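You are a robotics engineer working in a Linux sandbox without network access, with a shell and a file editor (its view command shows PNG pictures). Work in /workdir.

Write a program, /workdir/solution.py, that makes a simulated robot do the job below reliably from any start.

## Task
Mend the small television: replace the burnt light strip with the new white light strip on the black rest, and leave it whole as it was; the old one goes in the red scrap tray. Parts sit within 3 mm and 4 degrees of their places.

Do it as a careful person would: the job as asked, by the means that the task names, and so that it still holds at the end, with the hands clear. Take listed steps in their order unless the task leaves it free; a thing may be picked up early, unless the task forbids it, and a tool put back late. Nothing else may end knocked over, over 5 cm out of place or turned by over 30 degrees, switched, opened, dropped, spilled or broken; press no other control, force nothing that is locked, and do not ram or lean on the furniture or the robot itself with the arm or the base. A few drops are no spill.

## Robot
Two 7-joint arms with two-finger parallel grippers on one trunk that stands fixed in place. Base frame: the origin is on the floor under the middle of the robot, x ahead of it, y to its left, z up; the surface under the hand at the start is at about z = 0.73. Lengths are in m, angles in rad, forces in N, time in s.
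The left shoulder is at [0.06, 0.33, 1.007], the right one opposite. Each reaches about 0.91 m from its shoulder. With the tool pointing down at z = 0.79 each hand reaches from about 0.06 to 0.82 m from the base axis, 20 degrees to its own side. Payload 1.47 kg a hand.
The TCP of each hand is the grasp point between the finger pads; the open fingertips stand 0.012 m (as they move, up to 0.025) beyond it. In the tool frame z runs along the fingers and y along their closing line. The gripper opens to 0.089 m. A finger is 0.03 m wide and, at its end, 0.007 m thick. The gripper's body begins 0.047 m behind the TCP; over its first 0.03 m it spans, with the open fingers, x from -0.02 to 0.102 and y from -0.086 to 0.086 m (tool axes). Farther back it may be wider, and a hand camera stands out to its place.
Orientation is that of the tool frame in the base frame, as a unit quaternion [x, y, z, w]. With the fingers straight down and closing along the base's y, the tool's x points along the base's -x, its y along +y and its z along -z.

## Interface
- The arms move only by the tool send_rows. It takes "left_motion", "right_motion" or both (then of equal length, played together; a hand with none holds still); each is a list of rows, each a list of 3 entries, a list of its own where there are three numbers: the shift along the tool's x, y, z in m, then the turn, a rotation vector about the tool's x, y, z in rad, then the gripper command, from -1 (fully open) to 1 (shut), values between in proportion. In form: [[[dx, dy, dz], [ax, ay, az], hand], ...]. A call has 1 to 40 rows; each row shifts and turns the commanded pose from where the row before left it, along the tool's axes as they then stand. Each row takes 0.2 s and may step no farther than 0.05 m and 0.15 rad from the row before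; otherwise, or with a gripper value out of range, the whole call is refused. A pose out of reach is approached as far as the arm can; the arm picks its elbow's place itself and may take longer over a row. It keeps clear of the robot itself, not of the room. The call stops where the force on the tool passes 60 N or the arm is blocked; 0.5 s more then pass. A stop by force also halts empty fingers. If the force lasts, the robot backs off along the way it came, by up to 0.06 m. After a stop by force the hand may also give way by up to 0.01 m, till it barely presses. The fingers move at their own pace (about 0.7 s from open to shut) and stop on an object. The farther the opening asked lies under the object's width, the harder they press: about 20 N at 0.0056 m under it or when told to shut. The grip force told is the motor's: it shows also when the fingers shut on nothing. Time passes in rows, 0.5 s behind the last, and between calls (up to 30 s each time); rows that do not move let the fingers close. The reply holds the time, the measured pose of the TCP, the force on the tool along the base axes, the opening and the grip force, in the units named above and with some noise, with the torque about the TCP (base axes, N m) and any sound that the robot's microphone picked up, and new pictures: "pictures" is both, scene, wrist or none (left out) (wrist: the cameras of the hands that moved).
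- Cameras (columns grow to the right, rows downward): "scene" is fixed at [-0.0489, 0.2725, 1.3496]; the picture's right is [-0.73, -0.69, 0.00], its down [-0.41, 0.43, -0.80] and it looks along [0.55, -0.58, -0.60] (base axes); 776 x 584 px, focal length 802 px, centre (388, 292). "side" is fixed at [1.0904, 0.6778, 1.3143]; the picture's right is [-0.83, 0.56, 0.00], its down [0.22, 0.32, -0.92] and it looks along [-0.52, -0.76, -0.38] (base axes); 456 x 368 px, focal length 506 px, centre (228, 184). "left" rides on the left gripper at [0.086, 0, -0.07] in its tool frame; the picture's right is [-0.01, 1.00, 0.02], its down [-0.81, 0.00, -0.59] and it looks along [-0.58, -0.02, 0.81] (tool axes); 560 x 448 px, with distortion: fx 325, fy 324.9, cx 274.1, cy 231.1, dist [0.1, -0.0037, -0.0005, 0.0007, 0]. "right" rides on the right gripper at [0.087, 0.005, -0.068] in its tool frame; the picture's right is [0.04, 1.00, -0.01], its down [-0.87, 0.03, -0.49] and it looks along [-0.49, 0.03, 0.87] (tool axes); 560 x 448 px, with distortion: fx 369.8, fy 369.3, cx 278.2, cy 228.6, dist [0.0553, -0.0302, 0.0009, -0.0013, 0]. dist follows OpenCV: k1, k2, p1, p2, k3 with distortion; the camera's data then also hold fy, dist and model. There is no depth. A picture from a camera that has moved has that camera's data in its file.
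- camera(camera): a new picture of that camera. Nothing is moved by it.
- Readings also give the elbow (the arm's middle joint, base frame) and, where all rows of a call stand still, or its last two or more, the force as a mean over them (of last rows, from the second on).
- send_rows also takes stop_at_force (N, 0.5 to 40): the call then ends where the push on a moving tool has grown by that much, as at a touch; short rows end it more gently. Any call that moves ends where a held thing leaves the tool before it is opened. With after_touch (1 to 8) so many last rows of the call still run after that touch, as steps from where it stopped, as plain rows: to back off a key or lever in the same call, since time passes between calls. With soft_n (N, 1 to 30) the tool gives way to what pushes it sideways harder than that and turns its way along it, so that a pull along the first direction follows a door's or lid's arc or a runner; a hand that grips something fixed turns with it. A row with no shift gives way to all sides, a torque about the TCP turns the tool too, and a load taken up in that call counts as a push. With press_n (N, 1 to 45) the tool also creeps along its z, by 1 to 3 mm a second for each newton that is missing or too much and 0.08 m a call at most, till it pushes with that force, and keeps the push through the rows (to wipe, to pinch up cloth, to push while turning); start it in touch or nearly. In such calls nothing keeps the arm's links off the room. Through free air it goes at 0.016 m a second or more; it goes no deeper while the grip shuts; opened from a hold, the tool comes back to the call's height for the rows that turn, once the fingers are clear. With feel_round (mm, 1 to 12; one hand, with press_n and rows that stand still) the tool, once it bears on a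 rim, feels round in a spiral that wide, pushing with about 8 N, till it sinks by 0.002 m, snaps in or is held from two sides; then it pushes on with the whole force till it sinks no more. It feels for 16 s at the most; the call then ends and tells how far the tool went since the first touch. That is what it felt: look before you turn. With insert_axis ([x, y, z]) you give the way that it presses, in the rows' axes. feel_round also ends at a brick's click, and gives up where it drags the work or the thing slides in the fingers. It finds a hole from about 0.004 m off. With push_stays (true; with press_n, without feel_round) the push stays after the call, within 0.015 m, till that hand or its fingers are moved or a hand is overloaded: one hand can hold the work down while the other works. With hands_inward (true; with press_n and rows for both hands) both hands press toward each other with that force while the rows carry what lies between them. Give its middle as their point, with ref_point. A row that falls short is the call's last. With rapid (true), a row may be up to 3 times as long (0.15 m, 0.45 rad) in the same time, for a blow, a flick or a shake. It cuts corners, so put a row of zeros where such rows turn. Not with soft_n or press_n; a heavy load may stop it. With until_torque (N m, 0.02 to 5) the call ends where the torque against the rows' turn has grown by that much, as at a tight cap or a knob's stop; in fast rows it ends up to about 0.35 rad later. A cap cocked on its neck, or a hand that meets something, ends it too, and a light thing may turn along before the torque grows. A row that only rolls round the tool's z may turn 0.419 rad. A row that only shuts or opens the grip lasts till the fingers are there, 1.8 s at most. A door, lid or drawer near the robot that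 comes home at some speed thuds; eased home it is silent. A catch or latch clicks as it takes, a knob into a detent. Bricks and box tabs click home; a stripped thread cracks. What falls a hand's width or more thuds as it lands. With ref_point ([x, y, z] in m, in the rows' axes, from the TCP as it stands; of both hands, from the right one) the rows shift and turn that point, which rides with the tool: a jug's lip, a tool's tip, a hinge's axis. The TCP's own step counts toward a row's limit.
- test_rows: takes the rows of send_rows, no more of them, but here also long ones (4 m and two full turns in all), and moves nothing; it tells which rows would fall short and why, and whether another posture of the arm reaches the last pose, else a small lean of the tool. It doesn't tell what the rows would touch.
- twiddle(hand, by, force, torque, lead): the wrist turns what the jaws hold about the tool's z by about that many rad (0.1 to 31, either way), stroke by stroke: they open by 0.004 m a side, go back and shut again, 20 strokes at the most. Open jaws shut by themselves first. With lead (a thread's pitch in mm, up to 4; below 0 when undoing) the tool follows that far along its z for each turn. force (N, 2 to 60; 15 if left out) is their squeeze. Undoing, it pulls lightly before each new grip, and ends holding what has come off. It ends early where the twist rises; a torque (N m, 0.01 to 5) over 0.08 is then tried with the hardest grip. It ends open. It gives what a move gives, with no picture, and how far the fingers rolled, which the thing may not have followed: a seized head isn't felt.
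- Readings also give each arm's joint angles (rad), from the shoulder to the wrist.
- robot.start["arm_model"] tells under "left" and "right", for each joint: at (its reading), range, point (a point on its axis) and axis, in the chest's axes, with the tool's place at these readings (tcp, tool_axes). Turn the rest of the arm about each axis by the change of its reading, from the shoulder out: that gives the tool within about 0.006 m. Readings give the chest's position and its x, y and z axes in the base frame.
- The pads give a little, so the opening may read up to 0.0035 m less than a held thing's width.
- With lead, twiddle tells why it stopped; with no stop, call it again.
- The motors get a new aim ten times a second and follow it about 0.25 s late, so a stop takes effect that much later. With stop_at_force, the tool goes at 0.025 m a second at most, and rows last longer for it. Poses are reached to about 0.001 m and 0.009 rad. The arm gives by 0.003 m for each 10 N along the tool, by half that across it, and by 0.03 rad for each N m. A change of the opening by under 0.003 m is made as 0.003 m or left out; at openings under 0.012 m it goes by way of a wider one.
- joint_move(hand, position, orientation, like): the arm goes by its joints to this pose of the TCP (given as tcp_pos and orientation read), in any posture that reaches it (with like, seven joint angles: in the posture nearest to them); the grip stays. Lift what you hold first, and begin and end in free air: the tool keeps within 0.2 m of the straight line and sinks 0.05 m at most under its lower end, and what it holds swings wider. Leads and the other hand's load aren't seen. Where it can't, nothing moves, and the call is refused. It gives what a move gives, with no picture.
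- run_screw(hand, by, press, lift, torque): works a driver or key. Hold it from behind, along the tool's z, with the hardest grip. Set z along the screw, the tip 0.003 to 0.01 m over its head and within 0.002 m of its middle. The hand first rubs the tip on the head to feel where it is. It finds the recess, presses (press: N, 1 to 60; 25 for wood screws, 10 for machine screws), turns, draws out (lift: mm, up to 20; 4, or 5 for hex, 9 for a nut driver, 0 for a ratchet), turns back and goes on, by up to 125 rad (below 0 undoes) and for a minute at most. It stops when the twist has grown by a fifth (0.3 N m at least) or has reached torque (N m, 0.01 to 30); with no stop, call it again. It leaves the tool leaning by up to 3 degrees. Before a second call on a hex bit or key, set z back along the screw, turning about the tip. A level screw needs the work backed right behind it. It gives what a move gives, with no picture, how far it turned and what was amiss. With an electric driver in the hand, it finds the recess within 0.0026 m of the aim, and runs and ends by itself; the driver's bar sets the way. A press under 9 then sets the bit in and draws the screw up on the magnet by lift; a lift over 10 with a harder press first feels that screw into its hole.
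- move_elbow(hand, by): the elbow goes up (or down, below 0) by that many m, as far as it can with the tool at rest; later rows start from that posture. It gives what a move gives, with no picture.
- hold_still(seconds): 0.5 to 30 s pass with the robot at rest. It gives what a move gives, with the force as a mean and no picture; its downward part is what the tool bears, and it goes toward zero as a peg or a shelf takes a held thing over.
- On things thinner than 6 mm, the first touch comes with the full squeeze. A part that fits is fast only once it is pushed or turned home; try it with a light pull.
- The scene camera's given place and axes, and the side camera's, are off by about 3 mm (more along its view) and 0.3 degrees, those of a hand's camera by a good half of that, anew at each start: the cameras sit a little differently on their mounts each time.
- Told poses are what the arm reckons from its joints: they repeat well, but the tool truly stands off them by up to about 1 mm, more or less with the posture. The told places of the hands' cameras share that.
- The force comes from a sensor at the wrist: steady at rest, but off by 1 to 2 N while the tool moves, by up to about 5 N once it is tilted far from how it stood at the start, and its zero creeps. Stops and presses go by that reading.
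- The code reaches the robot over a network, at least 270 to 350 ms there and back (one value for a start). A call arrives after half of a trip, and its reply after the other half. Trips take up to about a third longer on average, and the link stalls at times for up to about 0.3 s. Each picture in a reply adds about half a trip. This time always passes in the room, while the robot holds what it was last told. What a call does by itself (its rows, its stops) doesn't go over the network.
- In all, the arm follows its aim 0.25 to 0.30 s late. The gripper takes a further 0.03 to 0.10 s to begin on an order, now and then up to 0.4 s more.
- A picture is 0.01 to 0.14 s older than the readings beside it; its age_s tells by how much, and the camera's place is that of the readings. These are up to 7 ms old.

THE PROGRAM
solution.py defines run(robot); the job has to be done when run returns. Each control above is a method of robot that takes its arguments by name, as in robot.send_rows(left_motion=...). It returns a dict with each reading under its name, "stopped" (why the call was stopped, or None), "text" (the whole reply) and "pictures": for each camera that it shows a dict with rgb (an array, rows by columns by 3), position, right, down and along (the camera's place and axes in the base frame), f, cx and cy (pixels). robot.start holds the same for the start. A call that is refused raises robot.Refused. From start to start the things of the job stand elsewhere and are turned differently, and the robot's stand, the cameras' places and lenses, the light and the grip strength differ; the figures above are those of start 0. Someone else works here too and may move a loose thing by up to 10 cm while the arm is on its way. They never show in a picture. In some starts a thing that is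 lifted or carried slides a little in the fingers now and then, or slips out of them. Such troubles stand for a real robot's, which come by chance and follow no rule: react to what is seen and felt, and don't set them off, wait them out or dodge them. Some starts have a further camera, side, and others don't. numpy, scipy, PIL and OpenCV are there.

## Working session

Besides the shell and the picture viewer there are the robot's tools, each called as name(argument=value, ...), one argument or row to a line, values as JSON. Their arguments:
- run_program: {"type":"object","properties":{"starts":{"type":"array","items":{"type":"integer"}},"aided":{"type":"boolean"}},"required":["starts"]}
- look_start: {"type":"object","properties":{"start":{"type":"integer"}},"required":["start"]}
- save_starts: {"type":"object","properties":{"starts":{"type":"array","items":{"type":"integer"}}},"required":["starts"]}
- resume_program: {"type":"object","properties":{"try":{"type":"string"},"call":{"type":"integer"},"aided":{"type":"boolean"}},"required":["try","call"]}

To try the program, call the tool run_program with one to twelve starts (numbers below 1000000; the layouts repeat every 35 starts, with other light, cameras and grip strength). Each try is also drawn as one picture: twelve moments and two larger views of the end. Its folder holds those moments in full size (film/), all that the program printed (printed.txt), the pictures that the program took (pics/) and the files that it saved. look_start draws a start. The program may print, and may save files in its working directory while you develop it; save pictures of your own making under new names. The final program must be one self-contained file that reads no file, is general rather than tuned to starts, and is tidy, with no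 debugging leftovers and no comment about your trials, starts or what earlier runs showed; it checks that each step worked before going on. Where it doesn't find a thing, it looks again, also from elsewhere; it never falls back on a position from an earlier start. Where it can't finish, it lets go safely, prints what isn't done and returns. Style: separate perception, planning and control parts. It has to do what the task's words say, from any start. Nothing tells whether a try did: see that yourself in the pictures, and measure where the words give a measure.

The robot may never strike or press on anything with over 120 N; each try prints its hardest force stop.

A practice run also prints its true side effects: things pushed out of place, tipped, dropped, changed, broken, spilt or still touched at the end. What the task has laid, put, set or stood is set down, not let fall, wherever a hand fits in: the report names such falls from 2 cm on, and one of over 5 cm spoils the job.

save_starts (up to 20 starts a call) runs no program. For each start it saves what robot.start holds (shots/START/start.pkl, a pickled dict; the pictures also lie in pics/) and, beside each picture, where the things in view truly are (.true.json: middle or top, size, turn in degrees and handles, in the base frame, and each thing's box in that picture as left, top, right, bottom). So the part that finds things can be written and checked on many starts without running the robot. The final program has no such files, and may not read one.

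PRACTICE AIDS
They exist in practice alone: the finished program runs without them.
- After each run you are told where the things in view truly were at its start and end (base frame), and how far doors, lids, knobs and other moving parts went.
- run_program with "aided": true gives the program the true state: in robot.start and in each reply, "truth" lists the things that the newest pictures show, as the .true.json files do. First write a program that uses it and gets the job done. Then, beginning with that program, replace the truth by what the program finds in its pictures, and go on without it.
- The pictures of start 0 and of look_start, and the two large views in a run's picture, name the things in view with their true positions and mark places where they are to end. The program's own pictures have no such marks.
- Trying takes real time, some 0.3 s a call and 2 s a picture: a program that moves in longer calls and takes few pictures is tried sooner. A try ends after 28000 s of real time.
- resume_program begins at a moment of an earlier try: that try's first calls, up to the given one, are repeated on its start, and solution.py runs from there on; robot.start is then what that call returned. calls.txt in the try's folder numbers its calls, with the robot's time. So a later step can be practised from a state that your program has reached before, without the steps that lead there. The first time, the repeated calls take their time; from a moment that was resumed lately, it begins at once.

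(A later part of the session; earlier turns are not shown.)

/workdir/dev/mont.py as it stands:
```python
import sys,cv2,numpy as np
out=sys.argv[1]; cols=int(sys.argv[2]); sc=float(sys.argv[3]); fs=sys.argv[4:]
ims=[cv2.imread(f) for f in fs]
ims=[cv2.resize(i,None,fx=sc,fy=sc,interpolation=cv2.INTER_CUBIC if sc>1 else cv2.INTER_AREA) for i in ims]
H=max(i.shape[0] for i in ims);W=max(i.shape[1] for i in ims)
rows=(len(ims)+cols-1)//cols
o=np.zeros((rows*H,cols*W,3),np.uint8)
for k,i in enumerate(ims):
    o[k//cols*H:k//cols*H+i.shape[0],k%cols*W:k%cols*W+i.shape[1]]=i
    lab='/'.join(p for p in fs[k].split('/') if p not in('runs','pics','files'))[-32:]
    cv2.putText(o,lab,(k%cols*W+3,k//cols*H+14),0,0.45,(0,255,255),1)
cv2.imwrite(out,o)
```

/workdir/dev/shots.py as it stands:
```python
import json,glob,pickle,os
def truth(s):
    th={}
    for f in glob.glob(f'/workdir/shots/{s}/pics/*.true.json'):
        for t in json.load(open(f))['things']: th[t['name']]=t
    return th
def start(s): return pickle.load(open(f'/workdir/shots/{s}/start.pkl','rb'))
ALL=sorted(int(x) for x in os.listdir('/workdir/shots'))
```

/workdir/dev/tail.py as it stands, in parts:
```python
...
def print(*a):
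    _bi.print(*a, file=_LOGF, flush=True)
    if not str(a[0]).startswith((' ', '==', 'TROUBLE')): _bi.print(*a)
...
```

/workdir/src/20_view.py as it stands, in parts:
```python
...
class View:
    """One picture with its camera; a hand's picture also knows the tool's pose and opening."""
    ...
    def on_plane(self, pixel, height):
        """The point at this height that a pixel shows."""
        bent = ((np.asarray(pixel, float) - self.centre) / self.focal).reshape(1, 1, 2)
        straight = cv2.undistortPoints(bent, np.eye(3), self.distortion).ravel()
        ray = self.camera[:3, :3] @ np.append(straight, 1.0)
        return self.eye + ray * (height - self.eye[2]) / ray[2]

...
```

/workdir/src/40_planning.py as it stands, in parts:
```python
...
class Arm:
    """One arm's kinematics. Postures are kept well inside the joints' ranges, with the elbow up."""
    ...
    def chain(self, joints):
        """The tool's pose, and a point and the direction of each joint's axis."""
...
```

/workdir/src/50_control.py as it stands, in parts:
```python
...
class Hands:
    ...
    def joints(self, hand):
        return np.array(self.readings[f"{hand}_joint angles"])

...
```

```bash
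cd /workdir
cut -c1-230 runs/031_start3/log.txt | awk '/step 2/,/step 3/' | head -60; cut -c1-230 runs/031_start3/log.txt | awk '/step 7/,0' | head -60; head -20 runs/031_start3/log.txt | cut -c1-200
```

```text
== step 2 take off the screen: call 6 t17 cpu 11
  7 send_ r2 t26 p[0.4019, 0.1352, 1.0594] F[-0.15, -1.27, 0.03] w0.0372 q3=0.25 q7=1.50 
  8 joint r t28 p[0.4883, 0.1253, 0.8697] F[-0.1, -0.5, 0.4] w0.0372 q3=0.00 q7=2.25 
  9 look right
     saw screen [0.5864 0.0265 0.7947] [8.3 0.1 0.4] size 1.0787 n86 1.00 moved [ 0.4 -2.1  2. ] ERR [ 1.4 -1.3  1. ] 0.3
  10 send_ r2 t30 p[0.4888, 0.1238, 0.8299] F[-0.2, -0.3, 0.6] w0.0372 q3=0.00 q7=2.23 
  11 send_ r17 t35 p[0.4889, 0.1241, 0.8079] F[-1.0, -0.7, 1.3] w0.0372 q3=-0.00 q7=2.24 ['touch']
  12 send_ r1 t36 p[0.4881, 0.1238, 0.809] F[0.2, -0.4, -0.1] w0.0372 q3=0.00 q7=2.24 
  13 send_ r2 t38 p[0.4881, 0.1238, 0.809] F[0.18, -0.49, 0.15] w0.0148 q3=0.00 q7=2.24 
  14 send_ l2 t40 p[0.3029, 0.5064, 1.0633] F[0.01, -0.08, -0.01] w0.0000 q3=-0.03 q7=-1.55 
  15 joint l t42 p[0.4762, 0.2745, 0.894] F[-0.2, 0.2, -0.7] w0.0000 q3=0.11 q7=-0.75 
  16 send_ l2 t43 p[0.4765, 0.2756, 0.8463] F[-0.3, 0.3, -0.4] w0.0000 q3=-0.01 q7=-0.87 
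  17 send_ l7 t46 p[0.4904, 0.1846, 0.7662] F[-0.4, 0.5, -0.5] w0.0000 q3=0.13 q7=-1.02 
  18 send_ l14 t48 p[0.491, 0.1795, 0.7662] F[-0.3, 0.5, -0.7] w0.0000 q3=0.14 q7=-1.01 ['touch']
  19 send_ l7 t50 p[0.4911, 0.179, 0.7657] F[-0.91, 2.27, 0.69] w0.0000 q3=0.14 q7=-1.01 
          r p[0.4881, 0.1228, 0.8117] F[1.25, -2.54, -6.36] w0.0148
  20 send_ l5 t52 p[0.4913, 0.1778, 0.7649] F[-1.16, 1.86, 0.03] w0.0000 q3=0.14 q7=-1.02 
          r p[0.4881, 0.1247, 0.8145] F[1.61, -3.08, -6.23] w0.0148
  21 send_ l5 t54 p[0.4913, 0.1777, 0.7649] F[-1.46, 3.83, -0.18] w0.0000 q3=0.14 q7=-1.01 
          r p[0.4882, 0.1248, 0.8145] F[1.08, -4.21, -5.91] w0.0148
  22 send_ l5 t56 p[0.4915, 0.1776, 0.7646] F[-1.46, 4.77, 1.46] w0.0000 q3=0.14 q7=-1.02 
          r p[0.4884, 0.1249, 0.8147] F[1.14, -4.75, -7.05] w0.0148
  23 send_ l5 t58 p[0.4912, 0.1774, 0.7642] F[-1.74, 5.87, 1.51] w0.0000 q3=0.14 q7=-1.02 
          r p[0.4882, 0.1248, 0.8143] F[1.5, -5.66, -7.22] w0.0148
  24 send_ l5 t60 p[0.492, 0.1771, 0.7632] F[-2.98, 7.1, 3.38] w0.0000 q3=0.14 q7=-1.02 
          r p[0.4883, 0.125, 0.8135] F[1.95, -5.62, -9.08] w0.0148
  25 send_ l5 t62 p[0.4919, 0.1776, 0.762] F[-2.31, 8.56, 0.66] w0.0000 q3=0.14 q7=-1.02 ['heard: pop']
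          r p[0.4899, 0.1264, 0.8196] F[1.44, -8.98, -2.42] w0.0148
  26 send_ l8 t64 p[0.4903, 0.1848, 0.7652] F[-0.68, 0.32, -0.62] w0.0000 q3=0.13 q7=-1.02 
          r p[0.4878, 0.1243, 0.8184] F[0.01, 0.64, -2.42] w0.0148
  27 send_ l7 t67 p[0.4764, 0.2751, 0.8468] F[-0.6, 0.2, -0.9] w0.0000 q3=-0.01 q7=-0.87 
  28 send_ r32 t69 p[0.4891, 0.1233, 0.8101] F[-0.7, -0.6, 0.4] w0.0148 q3=0.00 q7=2.24 ['touch']
  29 send_ r2 t71 p[0.488, 0.1238, 0.8102] F[-0.18, -0.31, 0.27] w0.0372 q3=-0.01 q7=2.25 
  30 send_ r3 t72 p[0.488, 0.1232, 0.8699] F[-0.3, -0.4, 0.0] w0.0372 q3=-0.01 q7=2.24 
  31 joint r t78 p[0.2636, -0.0533, 1.0641] F[-0.2, -0.3, -0.2] w0.0372 q3=0.08 q7=1.62 ['the right forearm leant on something, up to 46 N', 'hardest press of base, trunk or arm so far: 35 N', 'stops so far: 1', 'stopped (right ha
TROUBLE take off the screen -> the right hand was stopped on its way
Couldn't take off the screen: the right hand was stopped on its way.
== step 2 take off the screen: call 31 t78 cpu 14
  32 send_ l2 t81 p[0.4759, 0.272, 0.8826] F[-0.6, 0.3, -0.4] w0.0000 q3=-0.01 q7=-0.78 ['hardest press of base, trunk or arm so far: 35 N', 'stops so far: 1']
  33 send_ l2 t82 p[0.476, 0.2716, 0.8824] F[-0.31, 0.54, -0.63] w0.0368 q3=-0.01 q7=-0.78 ['hardest press of base, trunk or arm so far: 35 N', 'stops so far: 1']
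  34 joint l t85 p[0.5039, 0.0143, 0.8705] F[-0.2, -0.2, -0.4] w0.0368 q3=0.03 q7=-0.79 ['hardest press of base, trunk or arm so far: 35 N', 'stops so far: 1']
  35 look left
     saw screen [0.5859 0.0246 0.7957] [ 7.9 -0.3  0.2] size 1.0787 n95 1.00 moved [-0.5 -2.1  2.8] ERR [-0.1 -2.3  1. ] -0.1
  36 send_ l2 t87 p[0.5042, 0.0131, 0.831] F[0.4, -0.1, -0.2] w0.0368 q3=0.04 q7=-0.81 ['hardest press of base, trunk or arm so far: 35 N', 'stops so far: 1']
  37 send_ l17 t91 p[0.5041, 0.0131, 0.8096] F[-0.2, -0.1, 0.2] w0.0368 q3=0.04 q7=-0.80 ['hardest press of base, trunk or arm so far: 35 N', 'stops so far: 1', 'touch']
  38 send_ l1 t92 p[0.5042, 0.0134, 0.8107] F[0.3, -0.1, -0.3] w0.0368 q3=0.04 q7=-0.80 ['hardest press of base, trunk or arm so far: 35 N', 'stops so far: 1']
  39 send_ l2 t94 p[0.5042, 0.0133, 0.8107] F[0.08, -0.08, -0.2] w0.0148 q3=0.04 q7=-0.80 ['hardest press of base, trunk or arm so far: 35 N', 'stops so far: 1']
  40 send_ l15 t98 p[0.5033, 0.0139, 0.8151] F[0.3, 0.03, -3.04] w0.0148 q3=0.04 q7=-0.81 ['hardest press of base, trunk or arm so far: 35 N', 'stops so far: 1']
  41 send_ l15 t102 p[0.5039, 0.0136, 0.8182] F[0.28, -0.47, -2.65] w0.0148 q3=0.05 q7=-0.81 ['hardest press of base, trunk or arm so far: 35 N', 'stops so far: 1']
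  42 send_ l17 t107 p[0.4579, 0.3305, 0.7977] F[0.0, -0.3, -2.7] w0.0148 q3=-0.18 q7=-1.44 ['hardest press of base, trunk or arm so far: 35 N', 'stops so far: 1']
  43 send_ l1 t108 p[0.4584, 0.3306, 0.7871] F[0.3, -0.3, -2.6] w0.0148 q3=-0.18 q7=-1.47 ['hardest press of base, trunk or arm so far: 35 N', 'stops so far: 1']
  44 send_ l12 t111 p[0.4586, 0.3311, 0.7751] F[0.4, -0.2, -2.2] w0.0148 q3=-0.17 q7=-1.47 ['hardest press of base, trunk or arm so far: 35 N', 'stops so far: 1', 'touch']
  45 send_ l2 t113 p[0.4586, 0.3311, 0.7753] F[0.24, -0.08, -0.57] w0.0372 q3=-0.17 q7=-1.47 ['hardest press of base, trunk or arm so far: 35 N', 'stops so far: 1']
  46 send_ l3 t115 p[0.4584, 0.3311, 0.8345] F[-0.3, -0.5, -0.2] w0.0372 q3=-0.18 q7=-1.43 ['hardest press of base, trunk or arm so far: 35 N', 'stops so far: 1']
== step 3 take off the diffuser: call 46 t115 cpu 16
== step 7 put the burnt strip in the scrap tray: call 90 t209 cpu 17
  91 send_ r9 t212 p[0.3997, -0.1571, 0.8851] F[-0.5, -0.8, 0.3] w0.0372 q3=-0.07 q7=0.86 ['hardest press of base, trunk or arm so far: 35 N', 'stops so far: 1']
  92 look right
     saw scrap tray [ 0.4165 -0.173   0.7506] [13.  0.  0.] size 1.0787 n105 1.00 moved [-1.3  0.8  0. ] ERR [ 0.5  1.  -0.3] 0.0
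  93 send_ l3 t214 p[0.544, 0.0224, 0.8278] F[0.1, -0.5, -0.6] w0.0293 q3=0.12 q7=-0.81 ['hardest press of base, trunk or arm so far: 35 N', 'stops so far: 1']
  94 look left
     saw case [0.5848 0.0289 0.7678] [8.2 0.  0. ] size 1.0787 n115 0.92 moved [-0.1  0.5 -0.3] ERR [-0.2  0.9 -0.7] 0.2
     saw burnt strip [0.544  0.0229 0.7421] [ 8.1  0.  -0. ] size 1.0787 n118 1.00 moved [-0.3 -0.1  0.8] ERR [ 0.   0.9 -0.8] 0.1
  95 send_ l2 t216 p[0.5444, 0.0222, 0.7867] F[0.4, -0.1, -0.3] w0.0293 q3=0.12 q7=-0.80 ['hardest press of base, trunk or arm so far: 35 N', 'stops so far: 1']
  96 send_ l13 t219 p[0.5441, 0.0223, 0.7683] F[0.3, 0.2, -0.2] w0.0293 q3=0.12 q7=-0.80 ['hardest press of base, trunk or arm so far: 35 N', 'stops so far: 1']
  97 send_ l2 t221 p[0.5441, 0.0222, 0.7684] F[0.23, 0.12, -0.18] w0.0160 q3=0.12 q7=-0.80 ['hardest press of base, trunk or arm so far: 35 N', 'stops so far: 1']
  98 joint r t223 p[0.3563, -0.1316, 0.9016] F[0.2, -1.3, 0.1] w0.0372 q3=0.03 q7=0.96 ['the right forearm leant on something, up to 35 N', 'hardest press of base, trunk or arm so far: 35 N', 'stops so far: 2', 'stopped (right han
TROUBLE put the burnt strip in the scrap tray -> the right hand was stopped on its way
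Couldn't put the burnt strip in the scrap tray: the right hand was stopped on its way.
  99 send_ l12 t225 p[0.5444, 0.022, 0.7683] F[0.2, -0.1, -0.1] w0.0160 q3=0.12 q7=-0.80 ['hardest press of base, trunk or arm so far: 35 N', 'stops so far: 2', 'touch']
  100 send_ l2 t226 p[0.5445, 0.022, 0.7683] F[0.08, -0.08, -0.18] w0.0296 q3=0.12 q7=-0.80 ['hardest press of base, trunk or arm so far: 35 N', 'stops so far: 2']
  101 send_ l3 t228 p[0.5442, 0.0224, 0.8284] F[0.2, -0.2, -0.3] w0.0296 q3=0.14 q7=-0.81 ['hardest press of base, trunk or arm so far: 35 N', 'stops so far: 2']
== step 7 put the burnt strip in the scrap tray: call 101 t228 cpu 18
  102 send_ r2 t229 p[0.3988, -0.1557, 0.8861] F[-0.2, -0.8, 0.4] w0.0372 q3=-0.01 q7=0.85 ['hardest press of base, trunk or arm so far: 35 N', 'stops so far: 2']
  103 look right
     saw scrap tray [ 0.4167 -0.1729  0.7506] [13.  0. -0.] size 1.0787 n106 1.00 moved [0.2 0.2 0. ] ERR [ 0.7  1.1 -0.3] 0.0
  104 look left
     saw case [0.5847 0.0291 0.768 ] [8.2 0.  0. ] size 1.0787 n74 0.97 moved [-0.1  0.2  0.2] ERR [-0.3  1.1 -0.5] 0.2
     saw burnt strip [0.5445 0.0227 0.7425] [ 8.1 -0.  -0.1] size 1.0787 n118 1.00 moved [ 0.5 -0.2  0.4] ERR [-0.5  0.7 -0.4] 0.1
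  105 send_ l2 t232 p[0.545, 0.0219, 0.7874] F[-0.1, -0.3, -0.2] w0.0296 q3=0.13 q7=-0.80 ['hardest press of base, trunk or arm so far: 35 N', 'stops so far: 2']
  106 send_ l13 t235 p[0.5445, 0.0217, 0.7686] F[-0.3, -0.1, -0.5] w0.0296 q3=0.13 q7=-0.79 ['hardest press of base, trunk or arm so far: 35 N', 'stops so far: 2']
  107 send_ l2 t237 p[0.5446, 0.0216, 0.7689] F[-0.18, -0.08, -0.41] w0.0160 q3=0.13 q7=-0.79 ['hardest press of base, trunk or arm so far: 35 N', 'stops so far: 2']
  108 joint r t239 p[0.341, -0.1265, 0.9063] F[-0.3, -0.7, 0.1] w0.0372 q3=0.08 q7=0.98 ['the right forearm leant on something, up to 47 N', 'hardest press of base, trunk or arm so far: 35 N', 'stops so far: 3', 'stopped (right ha
TROUBLE put the burnt strip in the scrap tray -> the right hand was stopped on its way
Couldn't put the burnt strip in the scrap tray: the right hand was stopped on its way.
  109 send_ l13 t241 p[0.5445, 0.0213, 0.769] F[-0.1, 0.5, -0.5] w0.0160 q3=0.13 q7=-0.79 ['hardest press of base, trunk or arm so far: 35 N', 'stops so far: 3', 'touch']
  110 send_ l2 t242 p[0.5445, 0.0213, 0.769] F[0.09, 0.13, -0.42] w0.0296 q3=0.13 q7=-0.79 ['hardest press of base, trunk or arm so far: 35 N', 'stops so far: 3']
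  111 send_ l3 t244 p[0.5449, 0.0219, 0.8283] F[0.2, -0.1, -0.4] w0.0296 q3=0.14 q7=-0.81 ['hardest press of base, trunk or arm so far: 35 N', 'stops so far: 3']
== step 7 put the burnt strip in the scrap tray: call 111 t244 cpu 18
  112 send_ r2 t245 p[0.3987, -0.1559, 0.886] F[-0.7, -0.6, 0.2] w0.0372 q3=0.01 q7=0.84 ['hardest press of base, trunk or arm so far: 35 N', 'stops so far: 3']
  113 look right
     saw scrap tray [ 0.4166 -0.1731  0.7506] [13.  0. -0.] size 1.0787 n106 1.00 moved [-0.1 -0.2  0. ] ERR [ 0.6  0.9 -0.3] 0.0
  114 look left
     saw case [0.5847 0.0287 0.7681] [ 8.2 -0.   0. ] size 1.0787 n74 0.97 moved [-0.  -0.4  0.1] ERR [-0.3  0.7 -0.4] 0.2
     saw burnt strip [0.5445 0.022  0.7427] [ 8.1 -0.1 -0.2] size 1.0787 n118 1.00 moved [ 0.   0.3 -0.1] ERR [-0.5  1.  -0.2] 0.1
  115 send_ l2 t248 p[0.5442, 0.0209, 0.787] F[-0.1, 0.0, -0.3] w0.0296 q3=0.14 q7=-0.79 ['hardest press of base, trunk or arm so far: 35 N', 'stops so far: 3']
  116 send_ l13 t251 p[0.5444, 0.0211, 0.7687] F[0.0, -0.1, -0.4] w0.0296 q3=0.13 q7=-0.79 ['hardest press of base, trunk or arm so far: 35 N', 'stops so far: 3']
  117 send_ l2 t253 p[0.5444, 0.021, 0.7689] F[-0.13, -0.11, -0.33] w0.0160 q3=0.14 q7=-0.79 ['hardest press of base, trunk or arm so far: 35 N', 'stops so far: 3']
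  118 joint r t256 p[0.3369, -0.1257, 0.9071] F[-0.5, -1.0, 0.1] w0.0372 q3=0.12 q7=0.99 ['the right forearm leant on something, up to 39 N', 'hardest press of base, trunk or arm so far: 35 N', 'stops so far: 4', 'stopped (right h
TROUBLE put the burnt strip in the scrap tray -> the right hand was stopped on its way
Couldn't put the burnt strip in the scrap tray: the right hand was stopped on its way.
  119 send_ l13 t257 p[0.5443, 0.0205, 0.7689] F[-0.2, 0.7, -0.5] w0.0160 q3=0.14 q7=-0.79 ['hardest press of base, trunk or arm so far: 35 N', 'stops so far: 4', 'touch']
  120 send_ l2 t259 p[0.5443, 0.0205, 0.7689] F[-0.04, -0.01, -0.5] w0.0296 q3=0.14 q7=-0.79 ['hardest press of base, trunk or arm so far: 35 N', 'stops so far: 4']
  121 send_ l3 t260 p[0.5438, 0.0212, 0.8283] F[-0.1, 0.0, 0.0] w0.0296 q3=0.15 q7=-0.80 ['hardest press of base, trunk or arm so far: 35 N', 'stops so far: 4']
== step 7 put the burnt strip in the scrap tray: call 121 t260 cpu 19
  122 send_ r3 t262 p[0.399, -0.1563, 0.8861] F[-0.3, -0.7, 0.4] w0.0372 q3=0.03 q7=0.82 ['hardest press of base, trunk or arm so far: 35 N', 'stops so far: 4']
  123 look right
     saw scrap tray [ 0.4168 -0.1727  0.7506] [13.  0. -0.] size 1.0787 n105 0.96 moved [0.2 0.3 0. ] ERR [ 0.8  1.3 -0.3] 0.0
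  124 look left
     saw case [0.5847 0.0283 0.7679] [ 8.2 -0.   0. ] size 1.0787 n74 0.97 moved [ 0.  -0.5 -0.2] ERR [-0.3  1.3 -0.6] 0.2
     saw burnt strip [0.544  0.0216 0.7424] [ 8.2 -0.1 -0.1] size 1.0787 n119 1.00 moved [-0.4  0.5 -0.3] ERR [ 0.   0.6 -0.6] 0.2
  125 send_ l2 t264 p[0.544, 0.0211, 0.7861] F[0.2, -0.1, -0.3] w0.0296 q3=0.15 q7=-0.79 ['hardest press of base, trunk or arm so far: 35 N', 'stops so far: 4']
  126 send_ l12 t268 p[0.5443, 0.0209, 0.7689] F[0.0, 0.1, -0.1] w0.0296 q3=0.14 q7=-0.78 ['hardest press of base, trunk or arm so far: 35 N', 'stops so far: 4']
  127 send_ l2 t269 p[0.5444, 0.0208, 0.7692] F[0.05, 0.12, -0.09] w0.0160 q3=0.14 q7=-0.78 ['hardest press of base, trunk or arm so far: 35 N', 'stops so far: 4']
  128 joint r t271 p[0.3324, -0.1224, 0.9083] F[-0.3, 0.0, 0.5] w0.0372 q3=0.05 q7=1.03 ['the right forearm leant on something, up to 53 N', 'hardest press of base, trunk or arm so far: 53 N', 'stops so far: 5', 'stopped (right ha
== step 0 find the television: call 0 t0 cpu 0
     saw screen [0.5827 0.0112 0.79  ] [ 8.1  0.  -0. ] size 1.0999 n217 1.00 moved [-1.5 -3.1  0. ] 
     MISSED screen [0.5972 0.0178 0.79  ] [8.2 0.  0. ] size 0.9853 n97 0.54 moved [-2.1  3.4  0. ] 
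     MISSED screen [0.738  0.2299 0.79  ] [13.1 -0.   0. ] size 0.9092 n122 0.51 moved [-4.  -2.1 -0. ] 
     saw screen [0.6059 0.0577 0.79  ] [ 8.2 -0.   0. ] size 0.8733 n134 0.74 moved [5.2 7.1 0. ] 
  1 joint r t11 p[0.5061, 0.0317, 0.9556] F[-0.4, -1.1, -0.1] w0.0888 q3=0.07 q7=1.52 
  2 look right
  3 joint l t15 p[0.3029, 0.5064, 1.063] F[-0.3, 0.1, -0.3] w0.0888 q3=-0.03 q7=-1.55 
  4 send_ r6 t17 p[0.4022, 0.1349, 1.0592] F[0.0, -0.8, -0.3] w0.0888 q3=0.25 q7=1.50 
  5 look right
     saw screen [0.5864 0.0284 0.79  ] [ 8.3  0.  -0. ] size 1.0891 n257 1.00 moved [0.3 1.  0. ] ERR [ 1.4  0.4 -3.7] 0.3
     saw screen [0.5879 0.0283 0.79  ] [ 8.4  0.  -0. ] size 1.0861 n203 0.84 moved [-3.1  0.2 -0. ] ERR [ 2.9  0.3 -3.7] 0.4
     saw screen [0.586  0.0286 0.7926] [ 8.3  0.  -0. ] size 1.0787 n457 0.93 moved [0.2 0.2 0. ] ERR [ 1.   0.6 -1. ] 0.3
  6 look scene
== step 1 find the new strip and the scrap tray: call 6 t17 cpu 6
     MISSED new strip [0.3556 0.1801 0.7408] [-0.3 -1.7  0.9] size 1.0787 n150 0.58 moved [ 0.8  0.9 -0.2] ERR [  0.7 -48.   -0.2] -0.3
     saw new strip [0.3531 0.22   0.7442] [-0.2 -2.  -0.7] size 1.0787 n175 0.98 moved [1.  1.7 3.2] ERR [-1.8 -8.   3.3] -0.2
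     saw scrap tray [ 0.4179 -0.1738  0.7506] [13.1  0.   0. ] size 1.0787 n76 0.79 moved [-2.4 -3.6  0. ] ERR [ 1.9  0.2 -0.3] 0.1
== step 2 take off the screen: call 6 t17 cpu 11
  7 send_ r2 t26 p[0.4019, 0.1352, 1.0594] F[-0.15, -1.27, 0.03] w0.0372 q3=0.25 q7=1.50 
```

View /workdir/runs/031_start3/film.png

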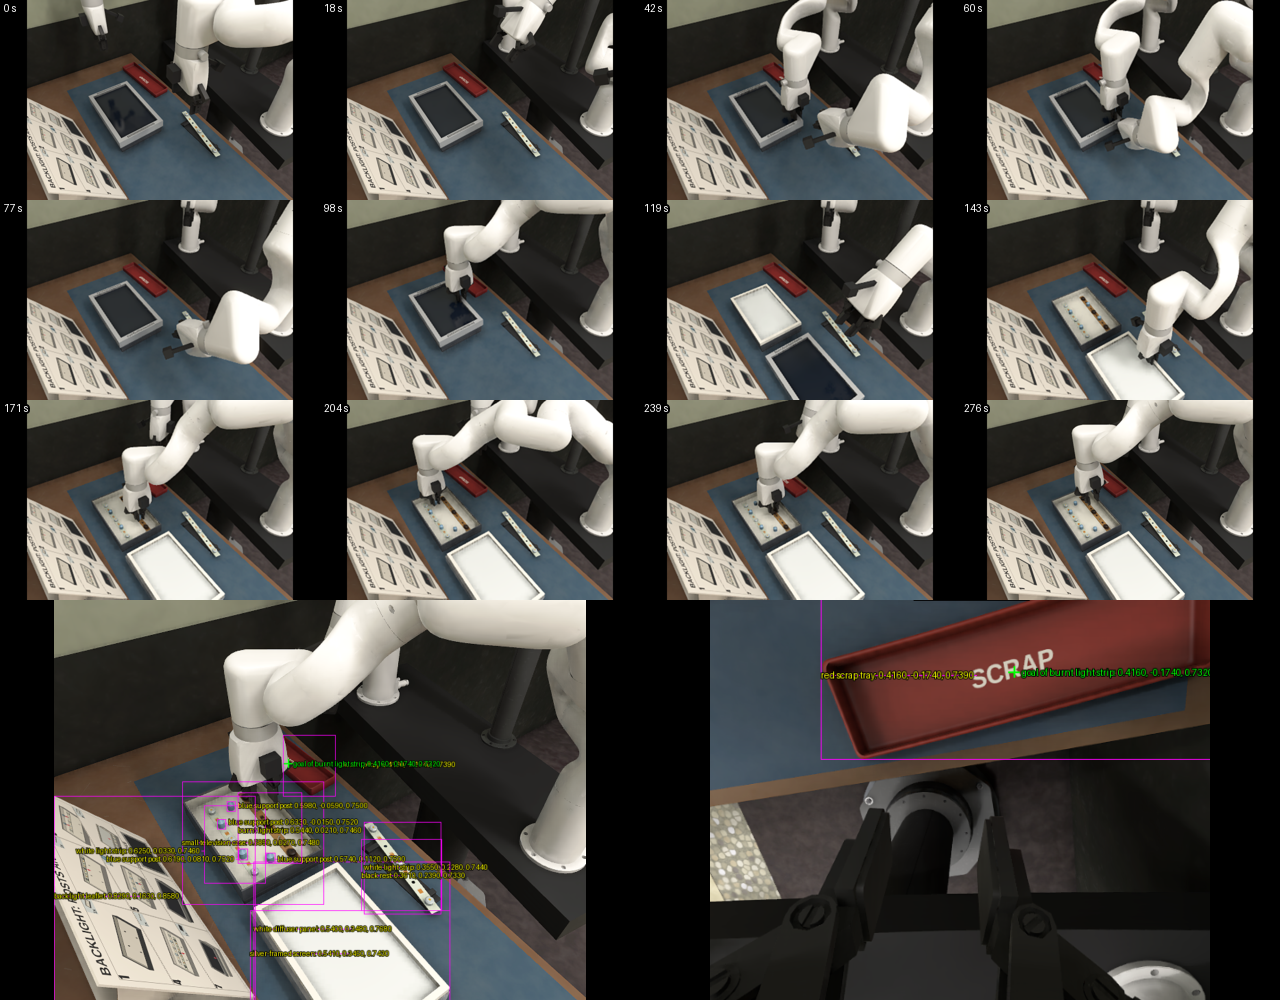

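```bash
cd /workdir && ls runs/031_start3 runs/031_start3/film runs/031_start3/pics | head -90 | tr '\n' ' '; grep -n -E "^ *(31|98|108) " runs/031_start3/calls.txt | cut -c1-600; grep -E "^  (31|98) " runs/031_start3/log.txt | cut -c200-; cat dev/env.py; ls shots/3 shots/3/pics
```

```text
runs/031_start3: calls.txt film film.png log.txt pics printed.txt solution.py state1_6.pkl state2_31.pkl state2_6.pkl state3_46.pkl state4_61.pkl state5_63.pkl state6_77.pkl state7_101.pkl state7_111.pkl state7_121.pkl state7_90.pkl v002.pkl v005.pkl v006.pkl v009.pkl v035.pkl v049.pkl v053.pkl v063.pkl v067.pkl v079.pkl v092.pkl v094.pkl v103.pkl v104.pkl v113.pkl v114.pkl v123.pkl v124.pkl  runs/031_start3/film: 00_0s.png 01_18s.png 02_42s.png 03_60s.png 04_77s.png 05_98s.png 06_119s.png 07_143s.png 08_171s.png 09_204s.png 10_239s.png 11_276s.png  runs/031_start3/pics: 000_left.json 000_left.png 000_right.json 000_right.png 000_scene.json 000_scene.png 000_side.json 000_side.png 003_right.json 003_right.png 007_right.json 007_right.png 008_scene.json 008_scene.png 012_right.json 012_right.png 047_left.json 047_left.png 065_left.json 065_left.png 071_left.json 071_left.png 083_right.json 083_right.png 088_left.json 088_left.png 103_left.json 103_left.png 118_right.json 118_right.png 120_left.json 120_left.png 131_right.json 131_right.png 132_left.json 132_left.png 142_right.json 31:31 77.5 s joint_move
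98:98 223.2 s joint_move
108:108 239.3 s joint_move
 so far: 1', 'stopped (right hand): the arm was blocked (forearm on something outside); the commanded pose is now the measured one']
so far: 2', 'stopped (right hand): the arm was blocked (forearm on something outside); the commanded pose is now the measured one']
import glob as _g,sys,pickle,time
for _f in sorted(_g.glob('/workdir/src/[1-9]*.py')): exec(compile(open(_f).read(),_f,'exec'))
sys.path.insert(0,'/workdir/dev')
import shots
np.set_printoptions(suppress=True,precision=4,linewidth=170)
def tool_of(d,h): return pose_of(Rotation.from_quat(d[h+'_orientation']).as_matrix(),d[h+'_tcp_pos'])
_M={}
def mount(s,h):
    if (s,h) not in _M:
        d=shots.start(s); _M[s,h]=measure_mount_error([d['pictures'][h]],[tool_of(d,h)])[0]
    return _M[s,h]
def oldview(f,h='right',s=0):
    d=pickle.load(open('/workdir/runs/'+f+'.pkl','rb'))
    return View(d['pic'],tool_of(d['read'],h),d['read'][h+'_gripper_width'],mount(s,h))
def draw(v,part,pose,name,k=2):
    im=cv2.resize(v.rgb.astype(np.uint8)[:,:,::-1],None,fx=k,fy=k,interpolation=cv2.INTER_CUBIC)
    e=part.edges(apply(np.linalg.inv(pose),v.eye))
    for p in v.project(apply(pose,e.points)): cv2.circle(im,tuple(np.rint((p+0.5)*k-0.5).astype(int).tolist()),1,(0,0,255),-1)
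    cv2.imwrite(name,im)
def rep(tag,s): print(tag,s.pose[:3,3],np.degrees([yaw_of(s.pose),s.pose[2,0],s.pose[2,1]]).round(2),round(s.growth,4),s.support,round(s.share,2))
shots/3:
pics
start.pkl

shots/3/pics:
000_left.json
000_left.png
000_left.true.json
000_right.json
000_right.png
000_right.true.json
000_scene.json
000_scene.png
000_scene.true.json
000_side.json
000_side.png
000_side.true.json
```

```bash
cd /workdir && python dev/mont.py /tmp/m.png 2 1 runs/031_start3/film/04_77s.png runs/031_start3/film/11_276s.png shots/3/pics/000_side.png shots/3/pics/000_scene.png; cat > /tmp/c.py <<'E'
exec(open('/workdir/dev/env.py').read())
for n in range(35):
    d=shots.start(n); p=d['pictures']
    print(n,np.round(p['scene']['position'],2),np.round(p['scene']['along'],2),'side' in p and np.round(p['side']['position'],2),np.round(Arm(d,'right').shoulder,3), np.round(Arm(d,'left').shoulder,3),np.round(d['chest position'],3))
E
python /tmp/c.py
```

```text
0 [-0.05  0.27  1.35] [ 0.55 -0.58 -0.6 ] [1.09 0.68 1.31] [ 0.06  -0.33   1.007] [0.06  0.33  1.007] [-0.     0.     1.007]
1 [0.62 0.48 1.37] [-0.05 -0.8  -0.6 ] [ 0.15 -0.45  2.03] [ 0.06  -0.33   1.007] [0.06  0.33  1.007] [-0.     0.     1.007]
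2 [0.1  0.88 1.67] [ 0.35 -0.66 -0.66] [0.36 0.11 1.79] [ 0.06  -0.33   1.007] [0.06  0.33  1.007] [-0.    -0.     1.007]
3 [0.73 0.63 1.41] [-0.32 -0.66 -0.68] [ 0.4  -0.25  1.7 ] [ 0.06  -0.33   1.007] [0.06  0.33  1.007] [-0.     0.     1.007]
4 [-0.01  0.41  1.51] [ 0.49 -0.45 -0.75] [0.03 1.02 1.38] [ 0.06  -0.33   1.007] [0.06  0.33  1.007] [ 0.    -0.     1.007]
5 [0.09 0.94 1.5 ] [ 0.36 -0.77 -0.53] [ 0.24 -0.17  1.78] [ 0.06  -0.33   1.007] [0.06  0.33  1.007] [-0.    -0.     1.007]
6 [0.81 0.02 1.56] [-0.52 -0.1  -0.85] [ 0.13 -0.05  1.68] [ 0.06  -0.33   1.007] [0.06  0.33  1.007] [ 0.    -0.     1.007]
7 [0.88 0.59 1.72] [-0.31 -0.62 -0.72] [ 0.09 -0.2   1.71] [ 0.06  -0.33   1.007] [0.06  0.33  1.007] [0.    0.    1.007]
8 [0.84 0.32 1.59] [-0.44 -0.28 -0.85] [0.25 0.19 1.71] [ 0.06  -0.33   1.007] [0.06  0.33  1.007] [0.    0.    1.007]
9 [0.3  0.46 1.55] [ 0.31 -0.47 -0.83] [ 0.39 -0.23  2.05] [ 0.06  -0.33   1.007] [0.06  0.33  1.007] [-0.     0.     1.007]
10 [ 1.07 -0.21  1.58] [-0.54  0.22 -0.81] [ 0.39 -0.05  1.76] [ 0.06  -0.33   1.007] [0.06  0.33  1.007] [0.    0.    1.007]
11 [0.19 0.8  1.7 ] [ 0.34 -0.6  -0.72] [0.81 0.71 1.17] [ 0.06  -0.33   1.007] [0.06  0.33  1.007] [0.    0.    1.007]
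12 [0.33 0.67 1.35] [ 0.34 -0.71 -0.61] [0.3  0.23 2.05] [ 0.06  -0.33   1.007] [0.06  0.33  1.007] [0.    0.    1.007]
13 [-0.17  0.23  1.41] [ 0.71 -0.28 -0.65] [ 0.49 -0.21  1.74] [ 0.06  -0.33   1.007] [0.06  0.33  1.007] [-0.    -0.     1.007]
14 [1.02 0.07 1.54] [-0.5  -0.32 -0.81] [ 0.42 -0.4   1.71] [ 0.06  -0.33   1.007] [0.06  0.33  1.007] [-0.     0.     1.007]
15 [0.56 1.04 1.56] [ 0.06 -0.81 -0.59] [ 0.61 -0.22  1.77] [ 0.06  -0.33   1.007] [0.06  0.33  1.007] [0.    0.    1.007]
16 [ 1.07 -0.02  1.55] [-0.57 -0.13 -0.81] [0.52 0.61 1.26] [ 0.06  -0.33   1.007] [0.06  0.33  1.007] [0.    0.    1.007]
17 [0.75 0.45 1.47] [-0.16 -0.69 -0.71] [ 0.44 -0.15  1.75] [ 0.06  -0.33   1.007] [0.06  0.33  1.007] [0.    0.    1.007]
18 [0.9  0.11 1.54] [-0.53 -0.17 -0.83] [0.29 0.65 1.2 ] [ 0.06  -0.33   1.007] [0.06  0.33  1.007] [-0.    -0.     1.007]
19 [0.91 0.5  1.52] [-0.35 -0.51 -0.79] [0.39 0.12 1.75] [ 0.06  -0.33   1.007] [0.06  0.33  1.007] [-0.    -0.     1.007]
20 [0.71 0.31 1.57] [-0.25 -0.48 -0.84] [ 0.28 -0.24  1.71] [ 0.06  -0.33   1.007] [0.06  0.33  1.007] [-0.     0.     1.007]
21 [0.03 0.8  1.53] [ 0.5  -0.66 -0.57] [0.93 0.64 1.17] [ 0.06  -0.33   1.007] [0.06  0.33  1.007] [0.    0.    1.007]
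22 [0.3  0.98 1.52] [ 0.2  -0.79 -0.58] [0.79 0.68 1.17] [ 0.06  -0.33   1.007] [0.06  0.33  1.007] [ 0.    -0.     1.007]
23 [0.42 0.76 1.59] [ 0.13 -0.79 -0.6 ] [1.15 0.27 1.28] [ 0.06  -0.33   1.007] [0.06  0.33  1.007] [-0.    -0.     1.007]
24 [0.71 0.57 1.54] [-0.14 -0.6  -0.79] [ 0.55 -0.05  1.72] [ 0.06  -0.33   1.007] [0.06  0.33  1.007] [-0.    -0.     1.007]
25 [0.67 0.42 1.58] [-0.22 -0.48 -0.85] [0.08 0.15 2.04] [ 0.06  -0.33   1.007] [0.06  0.33  1.007] [0.    0.    1.007]
26 [0.61 0.63 1.51] [-0.04 -0.64 -0.77] [0.19 0.04 2.09] [ 0.06  -0.33   1.007] [0.06  0.33  1.007] [ 0.    -0.     1.007]
27 [0.22 0.65 1.31] [ 0.51 -0.66 -0.55] [-0.1   1.3   1.54] [ 0.06  -0.33   1.007] [0.06  0.33  1.007] [ 0.    -0.     1.007]
28 [0.22 0.98 1.6 ] [ 0.19 -0.74 -0.65] [0.83 0.62 1.23] [ 0.06  -0.33   1.007] [0.06  0.33  1.007] [0.    0.    1.007]
29 [0.28 0.68 1.33] [ 0.28 -0.77 -0.57] [0.92 0.65 1.23] [ 0.06  -0.33   1.007] [0.06  0.33  1.007] [0.    0.    1.007]
30 [0.57 0.59 1.49] [ 0.12 -0.74 -0.67] [ 0.26 -0.13  1.76] [ 0.06  -0.33   1.007] [0.06  0.33  1.007] [ 0.    -0.     1.007]
31 [0.9  0.21 1.54] [-0.51 -0.25 -0.83] [0.29 0.1  1.69] [ 0.06  -0.33   1.007] [0.06  0.33  1.007] [-0.     0.     1.007]
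32 [0.5  0.24 1.57] [ 0.09 -0.6  -0.8 ] [ 1.24 -0.1   1.26] [ 0.06  -0.33   1.007] [0.06  0.33  1.007] [0.    0.    1.007]
33 [0.23 0.66 1.33] [ 0.25 -0.78 -0.57] [ 0.19 -0.22  1.77] [ 0.06  -0.33   1.007] [0.06  0.33  1.007] [0.    0.    1.007]
34 [0.33 0.56 1.33] [ 0.19 -0.74 -0.64] [ 0.35 -0.03  1.69] [ 0.06  -0.33   1.007] [0.06  0.33  1.007] [ 0.    -0.     1.007]
```

View /tmp/m.png

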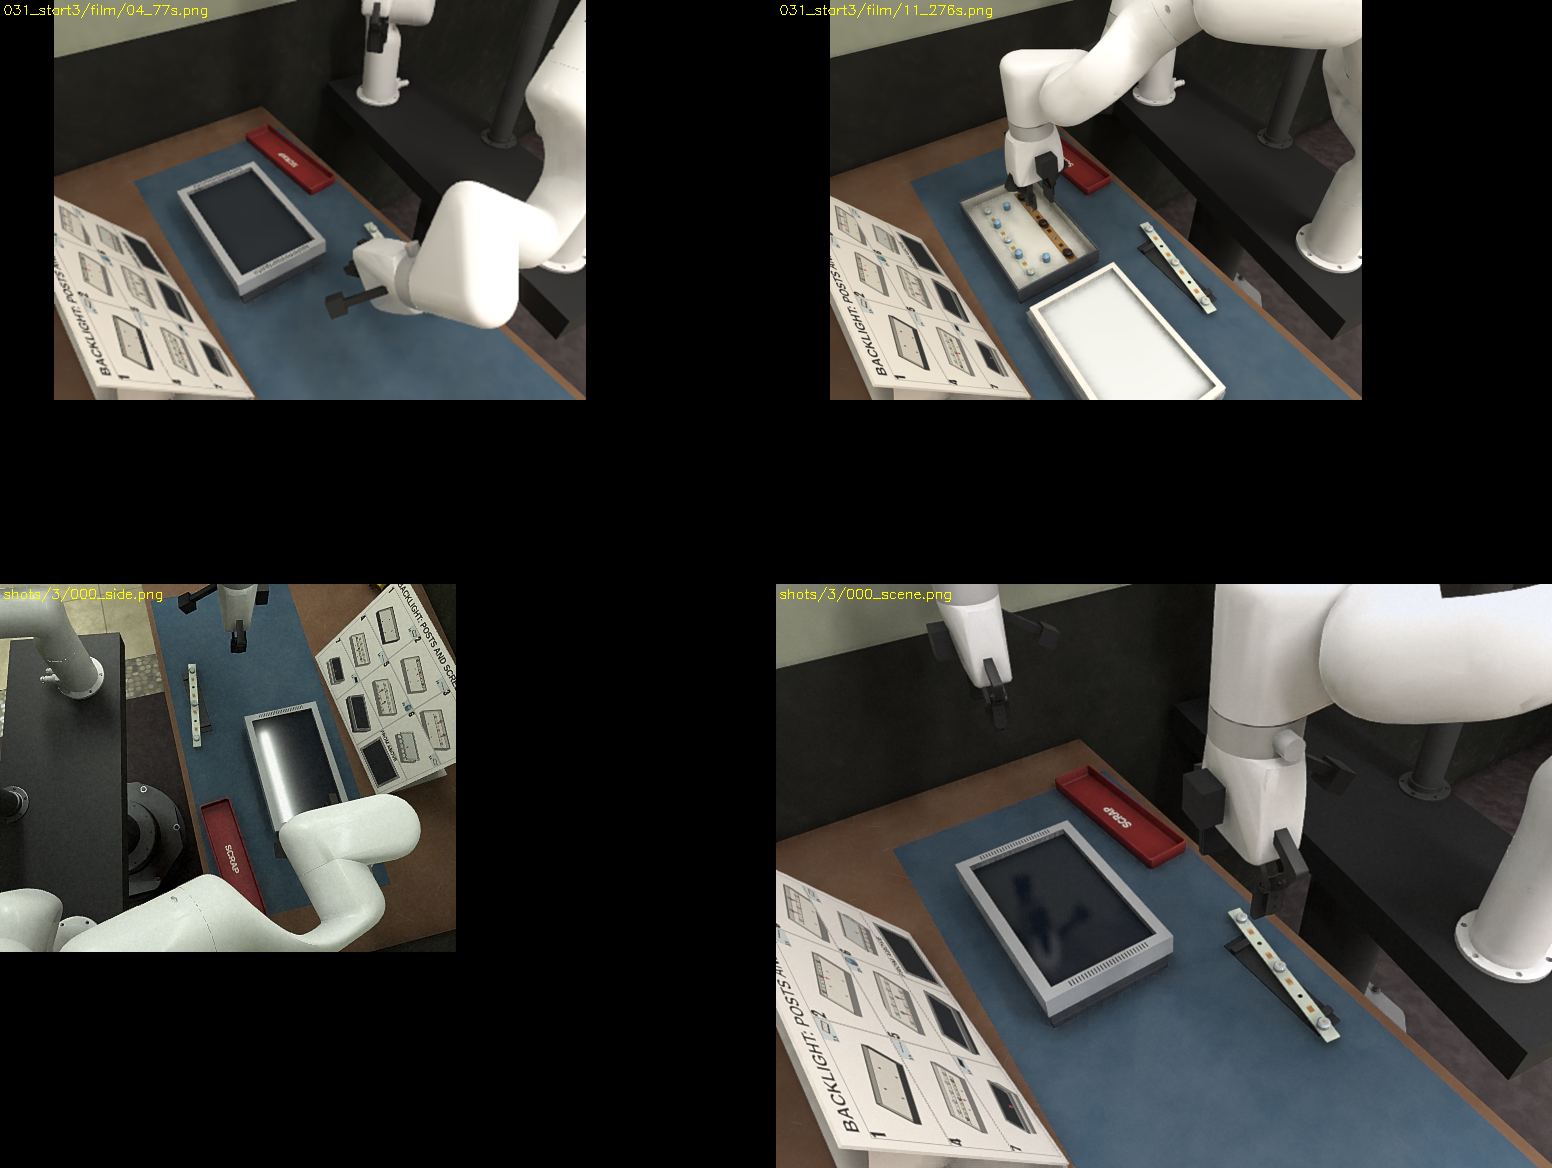

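```bash
cd /workdir && cat >> dev/env.py <<'E'
class _U(pickle.Unpickler):
    def persistent_load(s,k): return None if k=='robot' else globals()[k]
def _setstate(s,d): s.__dict__.update(d); s.rgb=s.rgb.astype(np.float32)
View.__setstate__=_setstate
def load(f): return _U(open(_g.glob('/workdir/runs/'+f+'*.pkl')[0],'rb')).load()
E
cat > /tmp/c.py <<'E'
exec(open('/workdir/dev/env.py').read())
d=shots.start(3); v=View(d['pictures']['scene'])
print('table right edge',v.on_plane((304,156),0.728),v.on_plane((1,255),0.728), 'mat',v.on_plane((117,266),0.728))
a=Arm(d,'right')
print(a.chain(np.array(d['right_joint angles']))[1], d['right_elbow'])
for f in ('state2_31','state7_101','state7_111','state7_121'):
    R=load('031_start3/'+f); q=R.hands.joints('right'); print(f,q,R.hands.readings['right_elbow']); print(a.chain(q)[1][2:])
print(d['arm_model']['right']['range'])
E
python /tmp/c.py
```

```text
table right edge [ 0.3781 -0.46    0.728 ] [ 0.9434 -0.3884  0.728 ] mat [ 0.7741 -0.2741  0.728 ]
[[ 0.0598 -0.3298  1.0069]
 [ 0.0598 -0.3298  1.0069]
 [ 0.1397 -0.351   1.288 ]
 [ 0.1876 -0.3337  1.2756]
 [ 0.5149 -0.2198  1.2192]
 [ 0.5149 -0.2198  1.2192]
 [ 0.5858 -0.1921  1.1223]] [0.188, -0.3341, 1.2761]
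state2_31 [ 0.841 -0.466  0.082  2.206  0.026  1.396  1.625] [0.0001, -0.3908, 1.2919]
[[-0.028  -0.4279  1.2687]
 [-0.     -0.3903  1.2921]
 [ 0.2134 -0.1121  1.3104]
 [ 0.2134 -0.1121  1.3104]
 [ 0.2612 -0.0524  1.2138]]
state7_101 [ 0.614 -0.463  0.047  2.766 -0.278  0.606  0.956] [-0.01, -0.376, 1.2928]
[[-0.0472 -0.4052  1.2691]
 [-0.0103 -0.3762  1.2924]
 [ 0.2348 -0.192   1.1211]
 [ 0.2348 -0.192   1.1211]
 [ 0.3107 -0.1331  1.0439]]
state7_111 [ 0.627 -0.504  0.08   2.773 -0.234  0.653  0.976] [-0.0199, -0.3829, 1.2891]
[[-0.0548 -0.4128  1.2635]
 [-0.0202 -0.3826  1.2887]
 [ 0.223  -0.187   1.1277]
 [ 0.223  -0.187   1.1277]
 [ 0.2977 -0.1279  1.0494]]
state7_121 [ 0.609 -0.517  0.117  2.777 -0.215  0.665  0.988] [-0.025, -0.3821, 1.288]
[[-0.059  -0.4126  1.2616]
 [-0.0253 -0.3817  1.2873]
 [ 0.218  -0.1843  1.1288]
 [ 0.218  -0.1843  1.1288]
 [ 0.2928 -0.1258  1.0502]]
[[-3.05433, 3.05433], [-2.02458, 2.05949], [-3.05433, 3.05433], [-0.05236, 3.15905], [-3.05433, 3.05433], [-1.65806, 3.10669], [-3.05433, 3.05433]]
```

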